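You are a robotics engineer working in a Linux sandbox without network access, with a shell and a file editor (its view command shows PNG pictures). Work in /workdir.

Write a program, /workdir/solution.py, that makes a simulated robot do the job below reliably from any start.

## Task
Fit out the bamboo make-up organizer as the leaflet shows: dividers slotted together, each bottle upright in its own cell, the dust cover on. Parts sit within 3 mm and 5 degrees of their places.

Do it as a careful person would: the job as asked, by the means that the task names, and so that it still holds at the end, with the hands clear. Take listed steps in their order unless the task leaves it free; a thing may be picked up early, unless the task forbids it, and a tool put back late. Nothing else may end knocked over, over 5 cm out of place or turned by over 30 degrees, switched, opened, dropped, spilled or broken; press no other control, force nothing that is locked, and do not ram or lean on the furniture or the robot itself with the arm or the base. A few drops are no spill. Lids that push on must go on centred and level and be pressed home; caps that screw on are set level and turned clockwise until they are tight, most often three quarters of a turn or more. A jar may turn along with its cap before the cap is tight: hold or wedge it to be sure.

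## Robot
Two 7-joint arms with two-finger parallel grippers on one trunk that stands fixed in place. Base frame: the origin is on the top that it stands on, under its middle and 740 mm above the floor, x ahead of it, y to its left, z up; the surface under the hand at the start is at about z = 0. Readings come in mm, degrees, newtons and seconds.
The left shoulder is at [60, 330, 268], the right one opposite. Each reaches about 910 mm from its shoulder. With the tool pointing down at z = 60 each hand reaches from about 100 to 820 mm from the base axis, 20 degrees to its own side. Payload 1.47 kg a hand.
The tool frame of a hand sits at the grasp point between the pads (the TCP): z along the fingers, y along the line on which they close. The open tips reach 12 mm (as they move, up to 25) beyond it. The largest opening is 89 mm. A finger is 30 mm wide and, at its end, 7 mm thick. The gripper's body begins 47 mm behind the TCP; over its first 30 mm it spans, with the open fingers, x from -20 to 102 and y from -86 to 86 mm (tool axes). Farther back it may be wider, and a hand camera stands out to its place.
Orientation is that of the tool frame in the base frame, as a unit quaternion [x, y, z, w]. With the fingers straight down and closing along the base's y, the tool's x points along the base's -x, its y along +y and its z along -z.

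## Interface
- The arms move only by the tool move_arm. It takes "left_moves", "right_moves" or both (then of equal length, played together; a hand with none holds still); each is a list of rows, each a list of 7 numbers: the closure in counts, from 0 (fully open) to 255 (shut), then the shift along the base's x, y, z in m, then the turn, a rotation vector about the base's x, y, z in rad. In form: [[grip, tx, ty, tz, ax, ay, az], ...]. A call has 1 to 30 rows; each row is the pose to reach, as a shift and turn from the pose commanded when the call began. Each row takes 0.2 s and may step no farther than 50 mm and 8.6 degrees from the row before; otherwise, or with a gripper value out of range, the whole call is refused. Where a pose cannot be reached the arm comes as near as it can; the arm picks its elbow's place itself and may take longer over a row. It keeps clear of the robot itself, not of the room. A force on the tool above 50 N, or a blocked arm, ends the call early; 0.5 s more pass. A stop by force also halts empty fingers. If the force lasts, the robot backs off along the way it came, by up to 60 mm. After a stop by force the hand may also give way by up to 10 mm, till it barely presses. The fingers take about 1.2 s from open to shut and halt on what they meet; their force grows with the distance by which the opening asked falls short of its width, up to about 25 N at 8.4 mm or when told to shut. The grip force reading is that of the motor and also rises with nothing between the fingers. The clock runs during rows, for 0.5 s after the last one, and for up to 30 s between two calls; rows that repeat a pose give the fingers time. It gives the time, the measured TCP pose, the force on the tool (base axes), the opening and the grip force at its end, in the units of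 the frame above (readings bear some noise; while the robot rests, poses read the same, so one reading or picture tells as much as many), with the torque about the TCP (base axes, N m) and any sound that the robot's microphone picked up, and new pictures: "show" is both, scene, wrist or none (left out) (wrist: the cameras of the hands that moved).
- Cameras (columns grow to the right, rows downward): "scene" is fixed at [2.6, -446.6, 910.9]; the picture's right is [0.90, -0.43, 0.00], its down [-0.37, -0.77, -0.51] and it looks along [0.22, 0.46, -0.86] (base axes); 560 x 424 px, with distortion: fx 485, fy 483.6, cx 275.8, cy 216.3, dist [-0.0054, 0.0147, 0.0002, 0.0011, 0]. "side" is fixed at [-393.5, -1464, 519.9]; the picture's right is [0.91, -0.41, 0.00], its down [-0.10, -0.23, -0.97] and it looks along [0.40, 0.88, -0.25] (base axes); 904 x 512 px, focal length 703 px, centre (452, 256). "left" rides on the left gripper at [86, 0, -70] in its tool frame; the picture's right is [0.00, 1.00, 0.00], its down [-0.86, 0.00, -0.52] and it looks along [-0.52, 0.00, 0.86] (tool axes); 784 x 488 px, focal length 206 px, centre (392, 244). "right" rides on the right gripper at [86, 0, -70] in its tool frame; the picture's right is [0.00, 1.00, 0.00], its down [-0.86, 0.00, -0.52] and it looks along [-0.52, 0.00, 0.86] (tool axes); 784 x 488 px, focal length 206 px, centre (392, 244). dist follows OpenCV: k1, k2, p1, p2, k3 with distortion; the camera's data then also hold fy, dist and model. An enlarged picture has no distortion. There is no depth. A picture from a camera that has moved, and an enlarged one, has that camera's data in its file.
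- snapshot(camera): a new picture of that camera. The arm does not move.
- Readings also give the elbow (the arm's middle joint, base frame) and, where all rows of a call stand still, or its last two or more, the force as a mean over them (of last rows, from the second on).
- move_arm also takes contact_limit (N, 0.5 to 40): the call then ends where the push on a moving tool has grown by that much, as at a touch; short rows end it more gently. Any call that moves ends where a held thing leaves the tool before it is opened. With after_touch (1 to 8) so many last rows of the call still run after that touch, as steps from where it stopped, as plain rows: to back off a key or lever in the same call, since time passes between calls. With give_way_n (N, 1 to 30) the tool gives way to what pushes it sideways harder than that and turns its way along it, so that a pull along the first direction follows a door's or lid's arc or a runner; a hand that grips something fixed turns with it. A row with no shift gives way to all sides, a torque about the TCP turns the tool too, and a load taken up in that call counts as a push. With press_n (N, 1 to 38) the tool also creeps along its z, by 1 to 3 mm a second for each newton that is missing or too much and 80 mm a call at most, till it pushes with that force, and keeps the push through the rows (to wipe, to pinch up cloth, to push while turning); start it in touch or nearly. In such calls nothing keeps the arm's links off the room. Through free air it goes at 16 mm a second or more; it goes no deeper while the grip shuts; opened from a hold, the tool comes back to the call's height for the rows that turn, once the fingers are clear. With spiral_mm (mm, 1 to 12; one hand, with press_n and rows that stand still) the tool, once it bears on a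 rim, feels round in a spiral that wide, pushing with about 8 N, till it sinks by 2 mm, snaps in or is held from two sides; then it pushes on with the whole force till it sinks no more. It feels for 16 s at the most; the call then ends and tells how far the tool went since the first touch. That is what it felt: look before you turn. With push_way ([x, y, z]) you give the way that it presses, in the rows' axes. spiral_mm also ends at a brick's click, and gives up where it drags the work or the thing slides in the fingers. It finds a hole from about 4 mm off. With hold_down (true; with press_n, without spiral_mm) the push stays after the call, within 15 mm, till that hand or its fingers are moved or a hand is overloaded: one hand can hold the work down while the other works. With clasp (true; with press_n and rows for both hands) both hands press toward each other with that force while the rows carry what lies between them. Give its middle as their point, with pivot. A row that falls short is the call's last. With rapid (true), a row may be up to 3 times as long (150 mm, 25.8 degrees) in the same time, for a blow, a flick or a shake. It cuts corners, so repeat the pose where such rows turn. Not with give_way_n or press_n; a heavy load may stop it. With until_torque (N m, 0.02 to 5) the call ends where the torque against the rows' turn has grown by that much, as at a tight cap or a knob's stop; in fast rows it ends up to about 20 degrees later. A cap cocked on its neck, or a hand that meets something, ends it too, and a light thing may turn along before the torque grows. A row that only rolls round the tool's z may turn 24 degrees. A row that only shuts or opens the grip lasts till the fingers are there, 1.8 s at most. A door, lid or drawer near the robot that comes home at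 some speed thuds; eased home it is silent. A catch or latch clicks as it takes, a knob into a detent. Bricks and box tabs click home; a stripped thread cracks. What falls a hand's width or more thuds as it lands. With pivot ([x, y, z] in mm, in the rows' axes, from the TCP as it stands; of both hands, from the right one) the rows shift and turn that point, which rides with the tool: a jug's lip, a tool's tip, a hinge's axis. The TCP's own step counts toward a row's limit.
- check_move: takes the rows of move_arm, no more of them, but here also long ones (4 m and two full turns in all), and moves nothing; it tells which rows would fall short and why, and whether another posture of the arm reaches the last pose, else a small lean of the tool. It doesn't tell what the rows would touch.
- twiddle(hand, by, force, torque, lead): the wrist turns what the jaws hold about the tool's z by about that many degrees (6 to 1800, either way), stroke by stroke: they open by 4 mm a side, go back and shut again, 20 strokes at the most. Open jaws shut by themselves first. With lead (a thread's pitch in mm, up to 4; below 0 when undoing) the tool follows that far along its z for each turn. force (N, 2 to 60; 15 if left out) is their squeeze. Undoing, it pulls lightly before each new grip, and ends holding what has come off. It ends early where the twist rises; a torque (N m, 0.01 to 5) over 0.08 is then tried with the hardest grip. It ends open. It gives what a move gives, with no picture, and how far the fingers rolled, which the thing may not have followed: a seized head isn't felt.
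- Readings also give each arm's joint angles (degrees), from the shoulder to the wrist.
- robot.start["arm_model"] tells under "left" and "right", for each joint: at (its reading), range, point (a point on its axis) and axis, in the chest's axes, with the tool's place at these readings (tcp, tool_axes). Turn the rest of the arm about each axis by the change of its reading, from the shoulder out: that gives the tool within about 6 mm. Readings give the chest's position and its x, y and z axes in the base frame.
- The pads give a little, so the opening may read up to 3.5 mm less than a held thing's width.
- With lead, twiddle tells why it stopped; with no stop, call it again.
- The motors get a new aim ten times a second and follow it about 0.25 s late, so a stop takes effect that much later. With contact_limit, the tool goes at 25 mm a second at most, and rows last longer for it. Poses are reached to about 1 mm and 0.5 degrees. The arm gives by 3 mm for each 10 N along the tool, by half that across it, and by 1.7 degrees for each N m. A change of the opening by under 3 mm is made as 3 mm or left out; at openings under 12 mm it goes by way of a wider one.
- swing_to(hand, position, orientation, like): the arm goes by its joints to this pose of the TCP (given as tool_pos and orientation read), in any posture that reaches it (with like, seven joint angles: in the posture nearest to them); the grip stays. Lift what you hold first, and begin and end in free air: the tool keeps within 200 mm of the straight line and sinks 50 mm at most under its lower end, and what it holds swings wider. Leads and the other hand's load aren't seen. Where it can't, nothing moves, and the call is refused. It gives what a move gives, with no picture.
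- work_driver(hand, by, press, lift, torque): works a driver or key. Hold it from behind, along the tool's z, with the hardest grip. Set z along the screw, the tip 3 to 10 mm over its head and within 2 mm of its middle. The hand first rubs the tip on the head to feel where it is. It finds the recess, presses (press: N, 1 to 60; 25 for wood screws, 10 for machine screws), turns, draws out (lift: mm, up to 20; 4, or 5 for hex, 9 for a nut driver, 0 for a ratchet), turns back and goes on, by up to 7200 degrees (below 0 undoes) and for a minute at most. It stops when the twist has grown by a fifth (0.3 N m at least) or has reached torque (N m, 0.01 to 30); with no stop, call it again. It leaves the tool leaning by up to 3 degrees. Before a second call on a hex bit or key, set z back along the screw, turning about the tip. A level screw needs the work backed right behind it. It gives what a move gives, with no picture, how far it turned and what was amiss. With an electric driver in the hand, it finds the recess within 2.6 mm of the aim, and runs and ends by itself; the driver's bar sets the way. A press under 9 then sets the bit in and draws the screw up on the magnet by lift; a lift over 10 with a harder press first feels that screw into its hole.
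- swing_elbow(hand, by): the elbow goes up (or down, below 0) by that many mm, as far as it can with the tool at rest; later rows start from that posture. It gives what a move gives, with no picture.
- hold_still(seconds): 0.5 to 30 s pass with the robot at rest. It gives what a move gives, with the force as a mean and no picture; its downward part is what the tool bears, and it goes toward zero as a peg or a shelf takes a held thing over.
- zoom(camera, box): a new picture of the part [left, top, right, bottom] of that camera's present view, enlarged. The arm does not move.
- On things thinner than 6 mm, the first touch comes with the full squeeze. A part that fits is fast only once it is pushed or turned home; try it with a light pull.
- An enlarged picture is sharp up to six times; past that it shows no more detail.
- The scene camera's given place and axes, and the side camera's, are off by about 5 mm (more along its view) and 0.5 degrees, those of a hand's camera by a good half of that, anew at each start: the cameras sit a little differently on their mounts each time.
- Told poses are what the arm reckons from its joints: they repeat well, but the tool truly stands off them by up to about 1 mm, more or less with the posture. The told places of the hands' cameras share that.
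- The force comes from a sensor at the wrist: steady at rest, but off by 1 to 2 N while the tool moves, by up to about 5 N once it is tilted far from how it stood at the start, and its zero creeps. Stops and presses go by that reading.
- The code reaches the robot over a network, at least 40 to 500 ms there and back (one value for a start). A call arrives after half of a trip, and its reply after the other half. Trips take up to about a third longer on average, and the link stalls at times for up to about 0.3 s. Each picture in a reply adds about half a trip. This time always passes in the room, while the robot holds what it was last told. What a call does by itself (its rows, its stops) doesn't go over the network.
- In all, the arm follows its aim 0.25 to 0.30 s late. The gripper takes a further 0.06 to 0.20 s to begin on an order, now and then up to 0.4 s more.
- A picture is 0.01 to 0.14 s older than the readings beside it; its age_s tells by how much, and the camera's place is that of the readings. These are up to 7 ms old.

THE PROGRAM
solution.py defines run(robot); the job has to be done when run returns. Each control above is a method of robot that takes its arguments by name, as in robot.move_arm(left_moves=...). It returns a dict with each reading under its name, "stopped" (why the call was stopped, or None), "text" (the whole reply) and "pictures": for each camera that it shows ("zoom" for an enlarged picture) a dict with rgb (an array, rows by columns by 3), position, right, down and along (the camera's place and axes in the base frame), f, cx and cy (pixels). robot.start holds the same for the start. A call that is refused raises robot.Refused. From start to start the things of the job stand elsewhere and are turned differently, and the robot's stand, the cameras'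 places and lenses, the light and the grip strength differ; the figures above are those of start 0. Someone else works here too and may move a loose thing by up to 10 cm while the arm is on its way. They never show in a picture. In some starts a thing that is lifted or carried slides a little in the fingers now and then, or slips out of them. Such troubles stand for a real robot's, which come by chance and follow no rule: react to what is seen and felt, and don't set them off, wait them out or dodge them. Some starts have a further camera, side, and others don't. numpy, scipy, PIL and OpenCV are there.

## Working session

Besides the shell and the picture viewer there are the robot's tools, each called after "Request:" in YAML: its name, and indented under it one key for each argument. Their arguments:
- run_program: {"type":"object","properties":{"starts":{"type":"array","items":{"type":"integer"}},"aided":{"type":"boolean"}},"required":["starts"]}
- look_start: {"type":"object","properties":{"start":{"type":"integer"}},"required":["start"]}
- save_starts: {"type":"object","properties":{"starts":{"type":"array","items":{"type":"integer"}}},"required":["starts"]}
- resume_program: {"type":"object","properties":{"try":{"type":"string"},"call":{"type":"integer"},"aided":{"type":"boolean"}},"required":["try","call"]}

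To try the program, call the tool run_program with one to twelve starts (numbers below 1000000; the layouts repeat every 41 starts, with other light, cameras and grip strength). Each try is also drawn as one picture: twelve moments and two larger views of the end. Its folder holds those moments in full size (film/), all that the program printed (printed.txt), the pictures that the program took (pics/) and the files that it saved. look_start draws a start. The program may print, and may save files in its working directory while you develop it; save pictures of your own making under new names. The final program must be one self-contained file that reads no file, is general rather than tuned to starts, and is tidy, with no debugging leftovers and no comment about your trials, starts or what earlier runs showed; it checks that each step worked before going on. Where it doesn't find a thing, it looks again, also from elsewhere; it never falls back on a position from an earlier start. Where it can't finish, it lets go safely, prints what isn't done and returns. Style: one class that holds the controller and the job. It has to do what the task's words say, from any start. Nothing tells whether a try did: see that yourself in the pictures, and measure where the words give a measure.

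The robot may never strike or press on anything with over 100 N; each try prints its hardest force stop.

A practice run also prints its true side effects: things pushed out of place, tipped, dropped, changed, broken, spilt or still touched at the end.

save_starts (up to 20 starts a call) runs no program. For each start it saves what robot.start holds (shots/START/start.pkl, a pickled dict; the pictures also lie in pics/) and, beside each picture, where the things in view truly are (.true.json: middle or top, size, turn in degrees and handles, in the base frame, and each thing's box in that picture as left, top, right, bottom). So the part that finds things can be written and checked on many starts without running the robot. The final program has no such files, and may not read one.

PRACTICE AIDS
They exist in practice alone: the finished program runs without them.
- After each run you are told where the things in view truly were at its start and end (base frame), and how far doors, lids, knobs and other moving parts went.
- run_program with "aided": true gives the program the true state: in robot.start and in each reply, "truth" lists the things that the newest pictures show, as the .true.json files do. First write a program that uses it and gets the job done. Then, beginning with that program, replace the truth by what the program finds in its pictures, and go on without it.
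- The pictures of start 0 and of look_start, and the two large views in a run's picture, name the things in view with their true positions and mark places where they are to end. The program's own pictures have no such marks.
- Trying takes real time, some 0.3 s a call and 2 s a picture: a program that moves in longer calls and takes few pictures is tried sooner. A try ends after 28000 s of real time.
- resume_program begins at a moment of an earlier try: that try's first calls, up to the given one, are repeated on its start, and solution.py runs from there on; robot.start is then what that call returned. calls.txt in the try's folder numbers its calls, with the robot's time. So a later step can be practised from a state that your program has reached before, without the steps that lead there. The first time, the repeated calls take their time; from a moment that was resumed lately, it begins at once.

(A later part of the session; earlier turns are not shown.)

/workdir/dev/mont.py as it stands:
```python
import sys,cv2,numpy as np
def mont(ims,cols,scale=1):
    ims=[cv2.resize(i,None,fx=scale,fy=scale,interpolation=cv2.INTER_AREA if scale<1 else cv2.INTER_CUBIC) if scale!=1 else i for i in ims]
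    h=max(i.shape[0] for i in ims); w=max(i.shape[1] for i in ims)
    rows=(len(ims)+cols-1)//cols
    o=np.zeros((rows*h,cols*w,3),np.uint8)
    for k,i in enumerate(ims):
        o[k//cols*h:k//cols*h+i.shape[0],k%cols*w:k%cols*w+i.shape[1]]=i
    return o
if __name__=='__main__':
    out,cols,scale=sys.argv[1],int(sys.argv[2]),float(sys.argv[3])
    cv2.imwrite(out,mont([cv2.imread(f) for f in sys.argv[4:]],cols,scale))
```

```bash
cd /workdir && cat dev/src/f_job.py; cat dev/debug.py; cat dev/build.py
```

```text
    # ------------------------------------------------------------ planning a transfer

    @staticmethod
    def pinches(part):
        """The ways to pinch an upright part, as (cost, tool pose in the part's frame)."""
        headings = (0, 180) if part.kind == 'divider' else range(0, 360, 15)
        for spot, heading, tilt in itertools.product(part.spots, headings, (0, -12, 12, -22, 22, -32)):
            tips = frame((spot, 0, part.tip + 15 * abs(np.sin(np.radians(tilt)))))
            yield (abs(tilt) / 5 + abs(spot) / 10,
                   tips @ pointing_down(heading, tilt) @ frame((0, 0, -tip_reach(part.width))))

    @staticmethod
    def jaws(part):
        """The opening with which the fingers go down round a part."""
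        return part.width + (13 if part.kind == 'divider' else 16)

    @staticmethod
    def hover(tool, part):
        """The tool, drawn back along its own axis till its tips are clear of the part and of all bottles."""
        height = 135 if part.kind == 'cover' else 105
        return tool @ frame((0, 0, -max(height + 25 - tool[2, 3], 30) / -tool[2, 2]))

    def plans(self, part, goals):
        """Ways to take a part to one of the goals, with room for the hand at both ends.

        The easiest come first, and those like the ones that have failed come late.
        """
        queue, cloud = [], self.cloud(part)
        for hand, (cost, pinch) in itertools.product(self.hands, self.pinches(part)):
            take = Record(tool=part.pose @ pinch, opening=self.jaws(part), room=None)
            cost += self.strain(hand, take.tool) + 0.3 * hand.parked
            cost += sum(1 + 3 * (norm(untwist(inv(pinch) @ other.pinch)) < 40)
                        for other in part.failed if other.hand is hand)
            for goal in goals if cost < np.inf else ():
                put = Record(tool=goal @ pinch, opening=part.width + 9, room=None)
                total = cost + self.strain(hand, put.tool) \
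                    + abs(self.roll(hand, take.tool) - self.roll(hand, put.tool)) / 200
                if total < np.inf:
                    heapq.heappush(queue, (total, len(queue), Record(hand=hand, pinch=pinch, take=take, put=put,
                                                                    goal=goal)))
        while queue:
            cost, order, plan = heapq.heappop(queue)
            if plan.put.room is None:
                for end in (plan.take, plan.put):
                    if end.room is None:
                        way = [end.tool] + self.line(end.tool, self.hover(end.tool, part), 25)
                        end.room = min(self.room(tool, end.opening, cloud) for tool in way)
                heapq.heappush(queue, (cost + max(8 - min(plan.take.room, plan.put.room), 0) / 3, order, plan))
            elif min(plan.take.room, plan.put.room) > 2:
                yield plan

    def plan(self, part, goals):
        """The easiest way to take the part to a goal that the arm can follow from end to end, with some slack."""
        def with_slack(tool):
            return [frame(tool[:3, 3], (spin('z', yaw) @ tool)[:3, :3]) for yaw in (7, -7, 0)]

        for hand in self.hands:
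            if not hand.parked:
                self.raise_elbow(hand)
        everything, cloud = self.cloud(), self.cloud(part)
        for plan in itertools.islice(self.plans(part, goals), 120):
            hand, take, put = plan.hand, plan.take.tool, plan.put.tool
            hover = self.hover(take, part)
            up, over = (raised(tool, CARRY_HEIGHT - foot[2, 3]) for tool, foot in ((take, part.pose), (put, plan.goal)))
            if not self.make_way_for(hand):
                continue
            there = next(self.routes(hand, hand.tool, hover, self.jaws(part), everything), None)
            there = there and thinned(there, 8) + with_slack(take)
            if not (there and self.in_reach(hand, there)):
                plan.take.room = 0
                continue
            back = next(self.routes(hand, up, over, part.width, cloud, (part.shape, inv(plan.pinch))), None)
            if back and self.in_reach(hand, there + [up] + thinned(back, 12) + with_slack(put)):
                self.say('plan', part.name, hand.name, 'spot', plan.pinch[0, 3], 'tilt',
                         np.degrees(np.arcsin(plan.pinch[2, 0])), 'rolls', self.roll(hand, take),
                         self.roll(hand, put), 'room', plan.take.room, plan.put.room)
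                return plan
        return None

    def seats(self, part):
        return [self.tray.pose @ part.seat @ spin('z', yaw) for yaw in range(0, 360, part.period or 45)]

    # ------------------------------------------------------------ picking and placing

    def pick(self, part, plan):
        """Looks at the part from above, then grips and lifts it; tells whether the hand now holds it."""
        hand, take = plan.hand, plan.take.tool
        for _ in range(3):
            if not self.travel(hand, self.hover(take, part), self.jaws(part)):
                return False
            seen = [self.holder, *self.racked()] if part.rack_row is not None else [part]
            if not self.recheck(part, self.look(hand, *seen)):
                return False
            change, take = untwist(inv(take) @ part.pose @ plan.pinch), part.pose @ plan.pinch
            if norm(change[:3]) < 5 and norm(change[3:]) < 5:
                break
        if self.room(take, self.jaws(part), self.cloud(part)) < 1:
            return False
        hover = self.hover(take, part)
        if self.slide(hand, hover) and self.feel(hand, take) and self.settle(hand, take, 0.6):
            self.set_fingers(hand, 0)
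            self.say('grip', hand.gap, np.array(hand.joints).round())
            if self.holds(hand, part):
                hand.load, hand.hold = part, inv(plan.pinch)
                part.rack_row, part.in_tray, part.done = None, False, False
                return self.slide(hand, raised(hand.tool, CARRY_HEIGHT - part.pose[2, 3]), 20)
        self.say('not gripped', self.reading['stopped'])
        self.set_fingers(hand, self.jaws(part))
        self.slide(hand, self.hover(hand.tool, part))
        return False

    def measure_load(self, hand, view):
        """Refines how the load sits in the fingers, in which it may have slid or swung."""
        part, axes = hand.load, hand.tool[:3, :3]
        steps, others = np.arange(-8, 13.0), self.things(part)
        thin = part.kind == 'divider'
        score, pose = best_fit(part.shape, [part.pose], [view], others, block(steps[4:13], [0], [0]) @ axes.T, 1,
                               (2, 0.7, 0.15, 0.3, 0.3, 0.5) if thin else (2, 0.7, 0.15, 0.5, 1, 4), axes)
        swung = [hand.tool @ spin('y', angle) @ hand.hold for angle in (-10, -5, 0, 5, 10)]
        slid = best_fit(part.shape, swung, [view], others, block(steps[:17], [0], steps[5:]) @ axes.T, 1,
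                        (2, 0.7, 2, 0.3, 2, 0.5) if thin else (2, 0.7, 2, 0.5, 3, 4), axes)
        self.say('  slid?', slid[0] - score, untwist(inv(hand.tool) @ slid[1] @ inv(hand.hold)))
        if slid[0] > score + 0.1 and part.kind not in ('divider', 'cover'):
            score, pose = slid
        self.say('load', score, untwist(inv(hand.tool) @ pose @ inv(hand.hold)))
        if score > 0.35:
            part.pose, hand.hold = pose, inv(hand.tool) @ pose
        return score > 0.35

    def ease_down(self, hand, bottom, rest):
        """Lowers the load in short steps, giving way sideways; tells whether it came to rest at the bottom."""
        snags = 0
        while hand.tool[2, 3] > bottom - 3 and snags < 5:
            push = hand.force - rest
            self.trace(hand, bottom, push)
            if push[2] > 2.5 and hand.tool[2, 3] < bottom + 1.5:
                return True
            snags += push[2] > 2.5
            aside = 0.22 * push[:2] * (norm(push[:2]) > 0.7)
            step = frame((*aside.clip(-0.7, 0.7), 0.3 if push[2] > 2.5 else -1.4))
            if not self.play(hand, [step @ hand.tool] * 2):
                return False
        return snags < 5

    def hook_over(self, hand, seat):
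        """Gets the cover's edge over the tray: one corner first, drawn against the walls, then the rest."""
        def tool(lean, out, depth):
            corner = np.array([72.0, 84.0, 0.0])
            tipped = twist(np.r_[corner + (out, out, RIM - FLOOR - depth), -3.8 * lean, 4.4 * lean, 0])
            return self.tray.pose @ seat @ tipped @ frame(-corner) @ inv(hand.hold)

        stages = (1, 4, -5), (1, 4, 7), (1, -3, 7), (0, -3, 8), (0, -0.5, 15)
        if not (self.slide(hand, tool(1, 4, -9)) and self.slide(hand, tool(*stages[0]))):
            return False
        rest = hand.force
        for start, end in zip(stages, stages[1:]):
            for step in np.linspace(start, end, 6)[1:]:
                if not self.play(hand, [tool(*step)] * 2) or hand.force[2] - rest[2] > 3.5:
                    return False
            self.say('  hook', step, (hand.force - rest) @ (self.tray.pose @ seat)[:3, :3])
        return True

    def release(self, hand):
        part, hand.load = hand.load, None
        self.set_fingers(hand, part.width + 9)
        self.slide(hand, self.hover(hand.tool, part), 20)

    def place(self, hand, seat):
        """Carries the load over a seat in the tray, takes aim from pictures and lowers it home."""
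        part = hand.load

        def tool_at(height, back=0):
            tool = raised(self.tray.pose @ seat @ inv(hand.hold), height - FLOOR)
            return frame(-back * unit(heading_of(tool))) @ tool

        def take_aim():
            return self.recheck_tray(hand) and self.measure_load(hand, self.look(hand, part, margin=8))

        if not (self.travel(hand, tool_at(CARRY_HEIGHT)) and take_aim()):
            return False
        back = 12 if part.kind == 'divider' else 0
        if not (self.slide(hand, tool_at(CARRY_HEIGHT, back)) and self.feel(hand, tool_at(RIM + 9, back))
                and take_aim() and self.slide(hand, tool_at(RIM + 9))):
            return False
        rest, entry = hand.force, tool_at(RIM + 3 if part.kind == 'divider' else FLOOR + 4)
        entered = self.hook_over(hand, seat) if part.kind == 'cover' else \
            self.feel(hand, entry) and self.settle(hand, entry)
        if not (entered and self.ease_down(hand, tool_at(FLOOR)[2, 3], rest)):
            return False
        part.in_tray = True
        self.release(hand)
        return True

    def seated(self, part, view):
        """Whether the view shows the part well within its place."""
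        seat = min(self.seats(part), key=lambda pose: norm(untwist(inv(pose) @ part.pose)[3:]))
        freedom = (1, 1, 2, 1, 2, 0.5) if part.kind == 'divider' else (3, 3, 1, 1, 1, 4)
        score, pose = best_fit(part.shape, [part.pose], [view], self.things(part), disc(3, 1), 1, freedom,
                               part.pose[:3, :3])
        off = untwist(inv(seat) @ pose)
        self.say('seated', score, off)
        part.pose = pose
        return score > 0.4 and norm(off[:3]) < 2.3 and norm(off[3:] * (1, 1, part.period > 0)) < 3.5

    def install(self, part):
        for _ in range(4):
            self.locate()
            plan = self.plan(part, self.seats(part))
            if plan is None:
                raise RuntimeError(f'no way was found to bring the {part.name} to its place')
            hand, seat = plan.hand, inv(self.tray.pose) @ plan.goal
            if not self.pick(part, plan) and part.pose is not None:
                self.say('NOT PICKED', part.name)
                part.failed.append(plan)
            for _ in range(3):
                if hand.load and not self.place(hand, seat) and hand.load:
                    self.say('NOT PLACED', self.reading['stopped'])
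                    self.slide(hand, raised(hand.tool, CARRY_HEIGHT - part.pose[2, 3]), 20)
                    if not self.recheck_tray(hand):
                        self.say('TRAY LOST')
                        self.look_around(self.find_tray, self.tray.pose[:2, 3])
            if hand.load:
                raise RuntimeError('still held')
            if part.in_tray:
                self.recheck_tray(hand)
                self.seated(part, self.look(hand, part, margin=10))
                part.done = True
                return
        raise RuntimeError(f'the {part.name} would not go into its place')

    def say(self, *words):
        pass

    def run(self):
        try:
            self.take_stock()
            for part in self.parts:
                self.install(part)
        except (RuntimeError, self.robot.Refused) as trouble:
            print(f'Stopped: {trouble}. Not done:', ', '.join(part.name for part in self.parts if not part.done))
        for hand in self.hands:
            self.park(hand)


def run(robot):
    OrganizerJob(robot).run()


# ================================================================ development hooks
import pickle, re, time, traceback
np.set_printoptions(precision=2, suppress=True, linewidth=200)
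LOG = open('log.txt', 'w')


def true_pose(t, part):
    return level(*t['centre'][:2], t['yaw'], t['foot_top_z'][0])


def true_for(truth, part):
    word = {'divider': part.name.split()[0], 'cover': 'cover'}.get(part.kind, part.paint)
    kind = {'divider': 'divider', 'cover': 'cover'}.get(part.kind, part.kind)
    ts = [t for t in truth or () if word in t['name'] and kind in t['name']]
    at = part.pose[:3, 3] if part.pose is not None else np.zeros(3)
    return min(ts, key=lambda t: norm(np.array(t['centre']) - at), default=None)


class Dev(OrganizerJob):
    def __init__(self, robot):
        self.log, self.truth, self.t0, self.events = [], None, time.process_time(), []
        super().__init__(robot)

    def say(self, *words):
        line = ' '.join(['[%4.0f|c%d|v%d]' % (self.reading['time_s'], sum(self.robot.calls.values()), len(self.log) - 1),
                         *['%.2f' % w if isinstance(w, float) else str(w) for w in words]])
        print(line, file=LOG, flush=True)
        if str(words[0]).isupper():
            self.events.append(line[:90])

    def view_from(self, hand, picture):
        v = super().view_from(hand, picture)
        if hasattr(self, 'parts'):
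            self.log.append(dict(rgb=cv2.imencode('.jpg', v.rgb, [cv2.IMWRITE_JPEG_QUALITY, 98, cv2.IMWRITE_JPEG_SAMPLING_FACTOR, cv2.IMWRITE_JPEG_SAMPLING_FACTOR_444])[1], told=v.told, mount=hand.mount.pose.copy(), focal=v.focal, centre=v.centre,
                                 tool=v.tool, opening=v.opening, hand=hand.name, load=hand.load and hand.load.name,
                                 time=self.reading['time_s'], truth=self.truth, poses={
                                     b.name: b.pose.copy() for b in [self.tray, *self.parts] if b.pose is not None},
                                 racked=[p.name for p in self.racked()], table=self.table,
                                 leaflet=self.leaflet.pose, holder=self.holder.pose))
        return v

    def play(self, hand, poses, **options):
        load = hand.load
        ok = super().play(hand, poses, **options)
        if not ok:
            self.say('DROP' if load and not hand.load else 'SHORT', hand.name, self.reading['stopped'], untwist(inv(poses[-1]) @ hand.tool), hand.gap, hand.force)
        sound = [l for l in self.reading['text'].split('\n') if 'ound' in l or 'thud' in l or 'heard' in l]
        if sound:
            self.say('SOUND', sound)
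        return ok

    def lose(self, part):
        self.say('LOSE', part.name, part.pose[:3, 3], true_for(self.truth, part))
        super().lose(part)

    def trace(self, hand, bottom, push):
        self.steps = getattr(self, 'steps', []) + ['%.1f:%.1f,%.1f,%.1f' % (hand.tool[2, 3] - bottom, *(push[:2] @ hand.tool[:2, :2]), push[2])] * int(norm(push) > 1.3)

    def ease_down(self, hand, bottom, rest):
        self.steps = []
        ok = super().ease_down(hand, bottom, rest)
        self.say('ease', ok, 'left %.1f' % (hand.tool[2, 3] - bottom), ' '.join(self.steps))
        return ok

    def measure_load(self, hand, view):
        ok = super().measure_load(hand, view)
        t = true_for(self.truth, hand.load)
        if t:
            off = (np.array(t['centre']) - carry(hand.load.pose, hand.load.shape.middle)) @ hand.tool[:3, :3]
            self.say('  true load' if norm(off) < 3.5 else 'LOADOFF', off, 'yaw', wrap(t['yaw'] - yaw_of(hand.load.pose), 180), 'tilt', t['tilt'], 'gap', hand.gap)
        return ok

    def take_stock(self):
        super().take_stock()
        self.say('stock', {b.name: (*b.pose[:2, 3].round().astype(int).tolist(), round(yaw_of(b.pose))) for b in [self.tray, *self.parts]})

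    def watch(self, truth):
        old, self.truth = getattr(self, 'known', []), truth
        busy = [p for p in self.parts if p is getattr(self, 'current', None) and p.name in getattr(self, 'gripped', ())]
        for t in truth:
            same = [o for o in old if o['name'] == t['name']]
            d = min((norm(np.subtract(o['centre'], t['centre'])) for o in same), default=0)
            if d > 4 and not any(p.kind in t['name'] for p in busy) and len(same) == 1 + ('divider' in t['name'] and 'holder' not in t['name']):
                self.say('MOVED', t['name'][:14], t['centre'], 'by %.0f' % d, 'tilt', t['tilt'], 'yaw', t['yaw'], same[0]['yaw'])
        self.known = truth + [o for o in old if not any(t['name'] == o['name'] for t in truth)]

    def pick(self, part, plan):
        self.current = part
        return super().pick(part, plan)

    def set_fingers(self, hand, opening):
        if opening == 0:
            self.gripped = [self.current.name]
        return super().set_fingers(hand, opening)

    def verdict(self):
        tray = [t for t in self.truth or () if t['name'] == 'bamboo organizer']
        if not tray:
            return ''
        T, bad, worst = level(*tray[0]['centre'][:2], tray[0]['yaw']), [], [0, 0]
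        for part in self.parts:
            keep, part.pose = part.pose, T @ part.seat
            t = true_for(self.truth, part)
            if t is None:
                bad.append(part.name + '?')
                continue
            off = untwist(inv(part.pose) @ true_pose(t, part))
            d, a = norm(off[:3]), max(abs(wrap(off[5], part.period)) if part.period else 0, t['tilt'])
            worst = [max(worst[0], d), max(worst[1], a)]
            if d > 3 or a > 5:
                bad.append(part.name)
        return 'worst %.1f mm %.0f deg; bad: %s' % (*worst, bad if len(bad) < 4 else len(bad))


class Tap:
    def __init__(self, robot):
        self._r, self.job, self.calls, self.last = robot, None, {}, None

    def __getattr__(self, name):
        f = getattr(self._r, name)
        if name in ('start', 'Refused'):
            return f

        def call(**kw):
            r = f(**kw)
            self.calls[name] = self.calls.get(name, 0) + 1
            if self.job is not None:
                if r.get('truth'):
                    self.job.watch(r['truth'])
                if name == 'check_move' and 'fall short' in r['text']:
                    text = re.sub(r'row [0-9, ]+ \(', '(', r['text']).replace('hand would fall short: ', '')[:105]
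                    if text[:45] != self.last:
                        self.job.say('  check:', text.replace('\n', ' '))
                    self.last = text[:45]
            return r
        return call


def run(robot):
    tap = Tap(robot)
    job = tap.job = Dev(tap)
    try:
        job.run()
    except Exception:
        print(traceback.format_exc()[-600:])
    pickle.dump(job.log, open('log.pkl', 'wb'))
    job.say('end', job.verdict())
    print('\n'.join(job.events[:6]))
    print('END done', sum(p.done for p in job.parts), 'events', len(job.events), job.verdict(), 'cpu %.0f MB %d' % (time.process_time() - job.t0, __import__('resource').getrusage(0).ru_maxrss // 1024))
import sys,re; sys.path.insert(0,'/workdir/dev')
from load import source
s=source()
if 'final' in sys.argv:
    import ast
    lines=s.split('\n'); drop=set()
    for n in ast.walk(ast.parse(s)):
        if isinstance(n,ast.Expr) and isinstance(n.value,ast.Call) and getattr(n.value.func,'attr','')=='say': drop|=set(range(n.lineno-1,n.end_lineno))
        if isinstance(n,ast.FunctionDef) and n.name=='say': drop|=set(range(n.lineno-1,n.end_lineno+1))
    s='\n'.join(l for i,l in enumerate(lines) if i not in drop)
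    s=re.sub(r'\n{4,}','\n\n\n',s); s=re.sub(r'\n{3,}(    )',r'\n\n\1',s)
else:
    s+=open('/workdir/dev/debug.py').read()
    for extra in sys.argv[1:]: s+='\n'+open(extra).read()
compile(s,'solution.py','exec'); open('/workdir/solution.py','w').write(s); print(len(s.split('\n')),'lines')
```

View /workdir/start0/pics/000_scene.png

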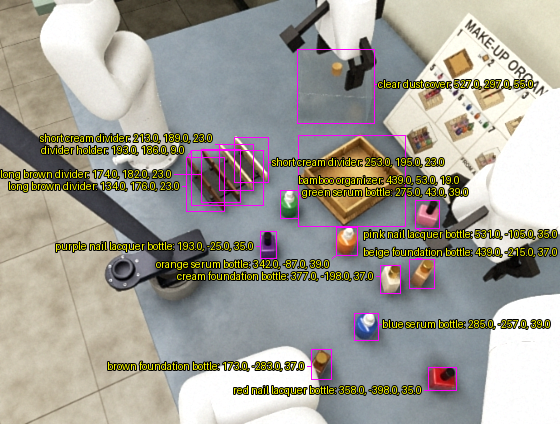

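```bash
cd /workdir && ls runs | tail -20; cat dev/ed.py; cat dev/load.py | head -60; cat dev/show.py; sed -n 1,200p runs/020_start43/log.txt | cut -c1-170 | tail -22
```

```text
018_start57
018_start58
018_start62
018_start65
019_start42
019_start43
019_start45
019_start47
019_start53
019_start63
019_start67
019_start77
020_start42
020_start43
020_start45
020_start53
020_start63
020_start67
020_start75
020_start77
import re
def sub(f,a,b,n=1):
    p='/workdir/dev/'+f; s=open(p).read()
    assert s.count(a)>=1,(f,a[:60]); assert n!=1 or s.count(a)==1,('many',f,a[:60])
    open(p,'w').write(s.replace(a,b))
def between(f,a,b,new):
    p='/workdir/dev/'+f; s=open(p).read(); i=s.index(a); j=s.index(b,i+1) if b else len(s)
    open(p,'w').write(s[:i]+new+s[j:])
import glob,pickle,numpy as np,cv2,sys
from types import SimpleNamespace as Record
def source(): return '\n'.join(open(f).read() for f in sorted(glob.glob('/workdir/dev/src/*.py')))
def module():
    import types
    m=types.ModuleType('sol'); open('/tmp/sol_cat.py','w').write(source()); exec(compile(source(),'/tmp/sol_cat.py','exec'),m.__dict__); return m
TRUTH=pickle.load(open('/workdir/dev/truth.pkl','rb'))
SURVEY=(12,26,36,11,23,4,20,34,6,25)
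np.set_printoptions(precision=2,suppress=True,linewidth=160)
def mkview(S,v,mounts,reading=None,hand=None):
    from scipy.spatial.transform import Rotation as R
    r=reading or v['reading']; h=hand or v['cam']
    told=S.frame(v['position'],R.from_matrix(np.array([v['right'],v['down'],v['along']]).T).as_matrix())
    tool=S.frame(r[h+'_tool_pos'],R.from_quat(r[h+'_orientation']).as_matrix())
    return Record(rgb=v['rgb'],told=told,mount=mounts[h],focal=v['f'],centre=np.array([v['cx'],v['cy']])-.5,tool=tool,opening=r[h+'_opening'],cache={},hand=h,tag=v.get('tag'))
def newmounts(): return {h:Record(pose=np.eye(4)) for h in('left','right')}
def overlay(S,view,bodies,others=(),scale=1,col=(0,255,0),im=None):
    if im is None:
        im=view.rgb[...,::-1].copy(); m=S.uncovered(view)<.5; im[m]=im[m]*.7+(0,0,60)
        im=cv2.resize(im,None,fx=scale,fy=scale,interpolation=cv2.INTER_CUBIC)
    for b in bodies:
        P=S.outline(view,b,[o for o in others if o is not b])[0]; uv,d=S.project(view,P)
        for u in ((uv+.5)*scale).astype(int):
            if 0<=u[0]<im.shape[1] and 0<=u[1]<im.shape[0]: im[u[1],u[0]]=col
    return im
def true_of(s,word): return [t for t in TRUTH[s] if word in t['name']]
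"""show.py run views... : overlays of logged views"""
import sys; sys.path.insert(0,'/workdir/dev')
from load import *
from mont import mont
S=module()
def load_run(run):
    L=pickle.load(open(f'/workdir/runs/{run}/log.pkl','rb')); V=[]
    for d in L:
        v=Record(**d); v.rgb=cv2.imdecode(d['rgb'],1); v.mount=Record(pose=d['mount']); v.cache={}; V.append(v)
    return V
PARTS={p.name:p for p in S.OrganizerJob.list_parts()}
def bodies(v): return {n:Record(name=n,shape=S.TRAY if n=='tray' else PARTS[n].shape,pose=p.copy()) for n,p in v.poses.items()}
if __name__=='__main__':
    V=load_run(sys.argv[1]); ims=[]; raw='raw' in sys.argv
    for i in [int(a) for a in sys.argv[2:] if a!='raw']:
        v=V[i]; B=list(bodies(v).values())
        im=v.rgb[...,::-1].copy() if raw else overlay(S,v,B,B); cv2.putText(im,'%d %s'%(i,v.hand),(5,20),0,.6,(0,0,255),2); ims.append(im)
    n=len(ims); cv2.imwrite('/tmp/m.png',mont(ims,min(n,2 if n<=4 else 3),1 if n<=4 else .75))
[ 126|c68|v17] spot green [0.71 0.35 0.18 0.18 0.19]
[ 126|c68|v17] spot cream [0.75 0.33 0.32 0.24 0.26]
[ 126|c68|v17] spot beige [0.75 0.33 0.4  0.34 0.41]
[ 126|c68|v17] spot brown [0.67 0.17 0.46 0.17]
[ 126|c68|v17] spot cream [0.75 0.33 0.32 0.24 0.26]
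[ 126|c68|v17] spot beige [0.33 0.4  0.34 0.41]
[ 126|c68|v17] spot brown [0.67 0.17 0.17 0.17]
[ 126|c68|v17] spot cream [0.33 0.32 0.24 0.26 0.4 ]
[ 126|c68|v17] spot beige [0.33 0.4  0.34 0.41]
[ 126|c68|v17] spot brown [0.67 0.17 0.17 0.17]
[ 126|c68|v17] spot wood [0.68 0.29 0.3  0.31 0.38]
[ 161|c71|v18] recheck cream foundation 0.64 [0.58 0.29 0.52]
[ 161|c71|v18] tone 70.350746 61.42578
[ 165|c74|v19] recheck beige foundation 0.67 [-0.26 -0.43  1.26]
[ 165|c74|v19] tone 89.84157 75.5188
[ 167|c76|v19] SHORT left None [-886.9   175.3     6.8     0.04    0.46  158.8 ] 88.80 [-0.2  0.2  0.2]
[ 167|c77|v19]   check: left (row 1: the arm would meet the other arm; short by 6.0 mm and 0.0 degrees; another posture of the ar
[ 212|c175|v19] LOSE brown foundation [ 470.6  -199.33   -0.  ] {'name': 'brown foundation bottle', 'centre': [471.0, -199.0, 37.0], 'size': [24.0, 39.0, 74.0], 'yaw': -1
[ 616|c1055|v19] spot cream []
[ 616|c1055|v19] spot beige []
[ 616|c1055|v19] spot brown []
[ 625|c1075|v19] end worst 504.8 mm 156 deg; bad: 14
```

```bash
cd /workdir && ls runs/020_start43; sed -n 70,80p runs/020_start43/calls.txt | cut -c1-400; grep -n "SHORT\|check" runs/020_start63/log.txt | cut -c1-220 | head -20
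```

```text
calls.txt
film
film.png
log.pkl
log.txt
pics
printed.txt
solution.py
70 161.1 s move_arm
71 161.3 s zoom
72 161.7 s check_move
73 165.0 s move_arm
74 165.2 s zoom
75 165.8 s check_move
76 166.9 s move_arm
77 167.3 s check_move
78 167.6 s check_move
79 167.9 s check_move
80 169.2 s swing_elbow
1:[  42|c22|v5] SHORT left stopped in row 17 (left hand): the arm was blocked (forearm on something outside); the commanded pose is now the measured one [-108.23 -121.98  -58.8    -0.32   -0.03  -16.3 ] 88.80 [0.1 0.  0.
4:[ 102|c57|v13]   check: left (row 11: joint 1, 2 at its end (1 is at the shoulder); short by 38.0 mm and 11.0 degrees; another po
5:[ 103|c59|v13] SHORT left stopped in row 2 (left hand): the arm was blocked; the commanded pose is now the measured one [444.56 903.5  -41.7    0.03  -0.48  66.82] 88.80 [-0.1  0.   0.2]
6:[ 103|c61|v13]   check: left (row 13: the arm would meet the robot's body; short by 28.0 mm and 8.0 degrees; another posture of t
7:[ 105|c63|v13] SHORT left stopped in row 2 (left hand): the arm was blocked; the commanded pose is now the measured one [113.32 988.01 -38.9    0.09  -0.89  86.46] 88.80 [-0.1 -0.1  0.1]
8:[ 105|c64|v13]   check: left (row 11: joint 1, 2 at its end (1 is at the shoulder); short by 19.0 mm and 5.0 degrees; another pos
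9:[ 105|c65|v13]   check: left (row 13: joint 1, 2 at its end (1 is at the shoulder); short by 10.0 mm and 2.0 degrees; another pos
10:[ 105|c66|v13]   check: left (row 14: the arm would meet the robot's body; short by 48.0 mm and 12.0 degrees; another posture of 
11:[ 107|c68|v13]   check: left (row 11: joint 1, 2 at its end (1 is at the shoulder); short by 19.0 mm and 4.0 degrees; another pos
12:[ 107|c69|v13]   check: left (row 13: joint 1, 2 at its end (1 is at the shoulder); short by 37.0 mm and 8.0 degrees; another pos
13:[ 107|c70|v13]   check: left (row 14: the arm would meet the robot's body; short by 27.0 mm and 6.0 degrees; another posture of t
14:[ 109|c72|v13]   check: left (row 11: joint 1, 2 at its end (1 is at the shoulder); short by 15.0 mm and 3.0 degrees; another pos
15:[ 109|c73|v13]   check: left (row 13: joint 1, 2 at its end (1 is at the shoulder); short by 28.0 mm and 6.0 degrees; another pos
16:[ 109|c74|v13]   check: left (row 14: the arm would meet the robot's body; short by 27.0 mm and 6.0 degrees; another posture of t
17:[ 109|c75|v13]   check: left (row 11: joint 1, 2 at its end (1 is at the shoulder); short by 10.0 mm and 2.0 degrees; another pos
18:[ 109|c76|v13]   check: left (row 13: joint 1, 2 at its end (1 is at the shoulder); short by 27.0 mm and 6.0 degrees; another pos
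19:[ 109|c77|v13]   check: left (row 14: the arm would meet the robot's body; short by 9.0 mm and 2.0 degrees; another posture of th
20:[ 112|c79|v13]   check: left (row 11: joint 1, 2 at its end (1 is at the shoulder); short by 37.0 mm and 9.0 degrees; another pos
21:[ 112|c80|v13]   check: left (row 13: joint 1, 2 at its end (1 is at the shoulder); short by 27.0 mm and 7.0 degrees; another pos
22:[ 112|c81|v13]   check: left (row 13: the arm would meet the robot's body; short by 5.0 mm and 1.0 degrees; another posture of th
```

```bash
cd /workdir && grep -n -A14 "DROP" runs/020_start53/log.txt | cut -c1-230 | head -60; cat runs/020_start75/log.txt | grep -n -B3 -A12 MOVED | cut -c1-200
```

```text
37:[ 229|c105|v21] DROP right stopped in row 5 (right hand): the held thing left the tool; the commanded pose is now the measured one [-3.7  -0.33 13.12 -0.13 -0.01 -0.34] 0.00 [ 0.5  0.1 -0.2]
38-[ 248|c114|v22] spot walnut [0.43 0.41 0.59 0.36 0.25]
39-[ 259|c120|v22]   check: right (row 10: the arm would meet the robot's body; short by 0.0 mm and 6.0 degrees; another posture of t
40-[ 259|c122|v22] plan long divider 1 right spot -9.37 tilt 22.00 rolls 23.42 48.85 room 5.15 12.50
41-[ 272|c127|v23] recheck long divider 1 0.67 [ 3.92 -5.38 -1.22]
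42-[ 275|c130|v24] recheck long divider 1 0.68 [-3.06  0.42 -0.04]
43-[ 287|c136|v24] grip 4.70 [ 46.  45.  33. 101. -32.  22.  -2.]
44-[ 292|c140|v25] tray 0.79 0.94 [-0.34 -2.03  0.05]
45-[ 292|c141|v26]   slid? -0.00 [-2.25  0.38 -4.93  0.09  3.79  0.04]
46-[ 292|c141|v26] load 0.58 [-0.48  0.29 -0.01 -0.05  0.06  0.06]
47-[ 292|c141|v26] LOADOFF [ 1.66 -0.05 -8.42] yaw -0.11 tilt 0 gap 4.70
48-[ 298|c144|v27] tray 0.82 0.99 [ 0.33  0.44 -0.14]
49-[ 298|c145|v28]   slid? 0.03 [-2.36  0.33 -3.76  0.06  3.52 -0.06]
50-[ 298|c145|v28] load 0.53 [ 0.16  0.2  -0.03 -0.02  0.21  0.  ]
51-[ 298|c145|v28] LOADOFF [ 1.6  -0.4  -7.62] yaw -0.06 tilt 0 gap 4.70
201-[ 858|c613|v107] seated 0.70 [ 0.25 -0.31  0.33 -0.12  0.02  0.55]
202-[ 859|c616|v107] plan green serum right spot -0.00 tilt 0.00 rolls -3.16 15.84 room 54.50 9.60
203-[ 862|c619|v108] recheck green serum 0.75 [-0.12  0.06 -0.71]
204:[ 864|c621|v108] MOVED green serum bo [377.0, -179.0, 39.0] by 89 tilt 0 yaw 113.00 111.00
205-[ 872|c624|v108] grip 0.00 [ 24. -26.   1. 170.   2.  36.   3.]
206-[ 872|c624|v108] not gripped None
207-[ 875|c626|v108] NOT PICKED green serum
208-[ 876|c629|v108] plan green serum right spot 0.00 tilt 0.00 rolls -48.89 -29.16 room 54.50 10.06
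209-[ 879|c632|v109] recheck green serum 0.12 [6.82 7.01 0.36]
210-[ 879|c632|v109] LOSE green serum [ 297.22 -219.43    0.  ] {'name': 'green serum bottle', 'centre': [377.0, -179.0, 39.0], 'size': [39.0, 39.0, 77.0], 'yaw': 113.0, 'tilt': 0, 'foot_top_z': [0.0,
211-[ 882|c635|v110] spot green [0.78 0.43 0.37]
212-[ 884|c638|v110] plan green serum right spot -0.00 tilt 0.00 rolls 37.09 15.84 room 53.77 9.60
213-[ 888|c641|v111] recheck green serum 0.72 [-0.44  0.14  0.2 ]
214-[ 900|c648|v111] grip 20.00 [ 36.  -6. -11. 152.  -2.  34. -36.]
215-[ 904|c652|v112] tray 0.70 0.88 [ 0.12  0.29 -0.03]
216-[ 904|c653|v113]   slid? -0.01 [ 0.57  0.47 -1.17 -0.58 -0.02 -0.08]
```

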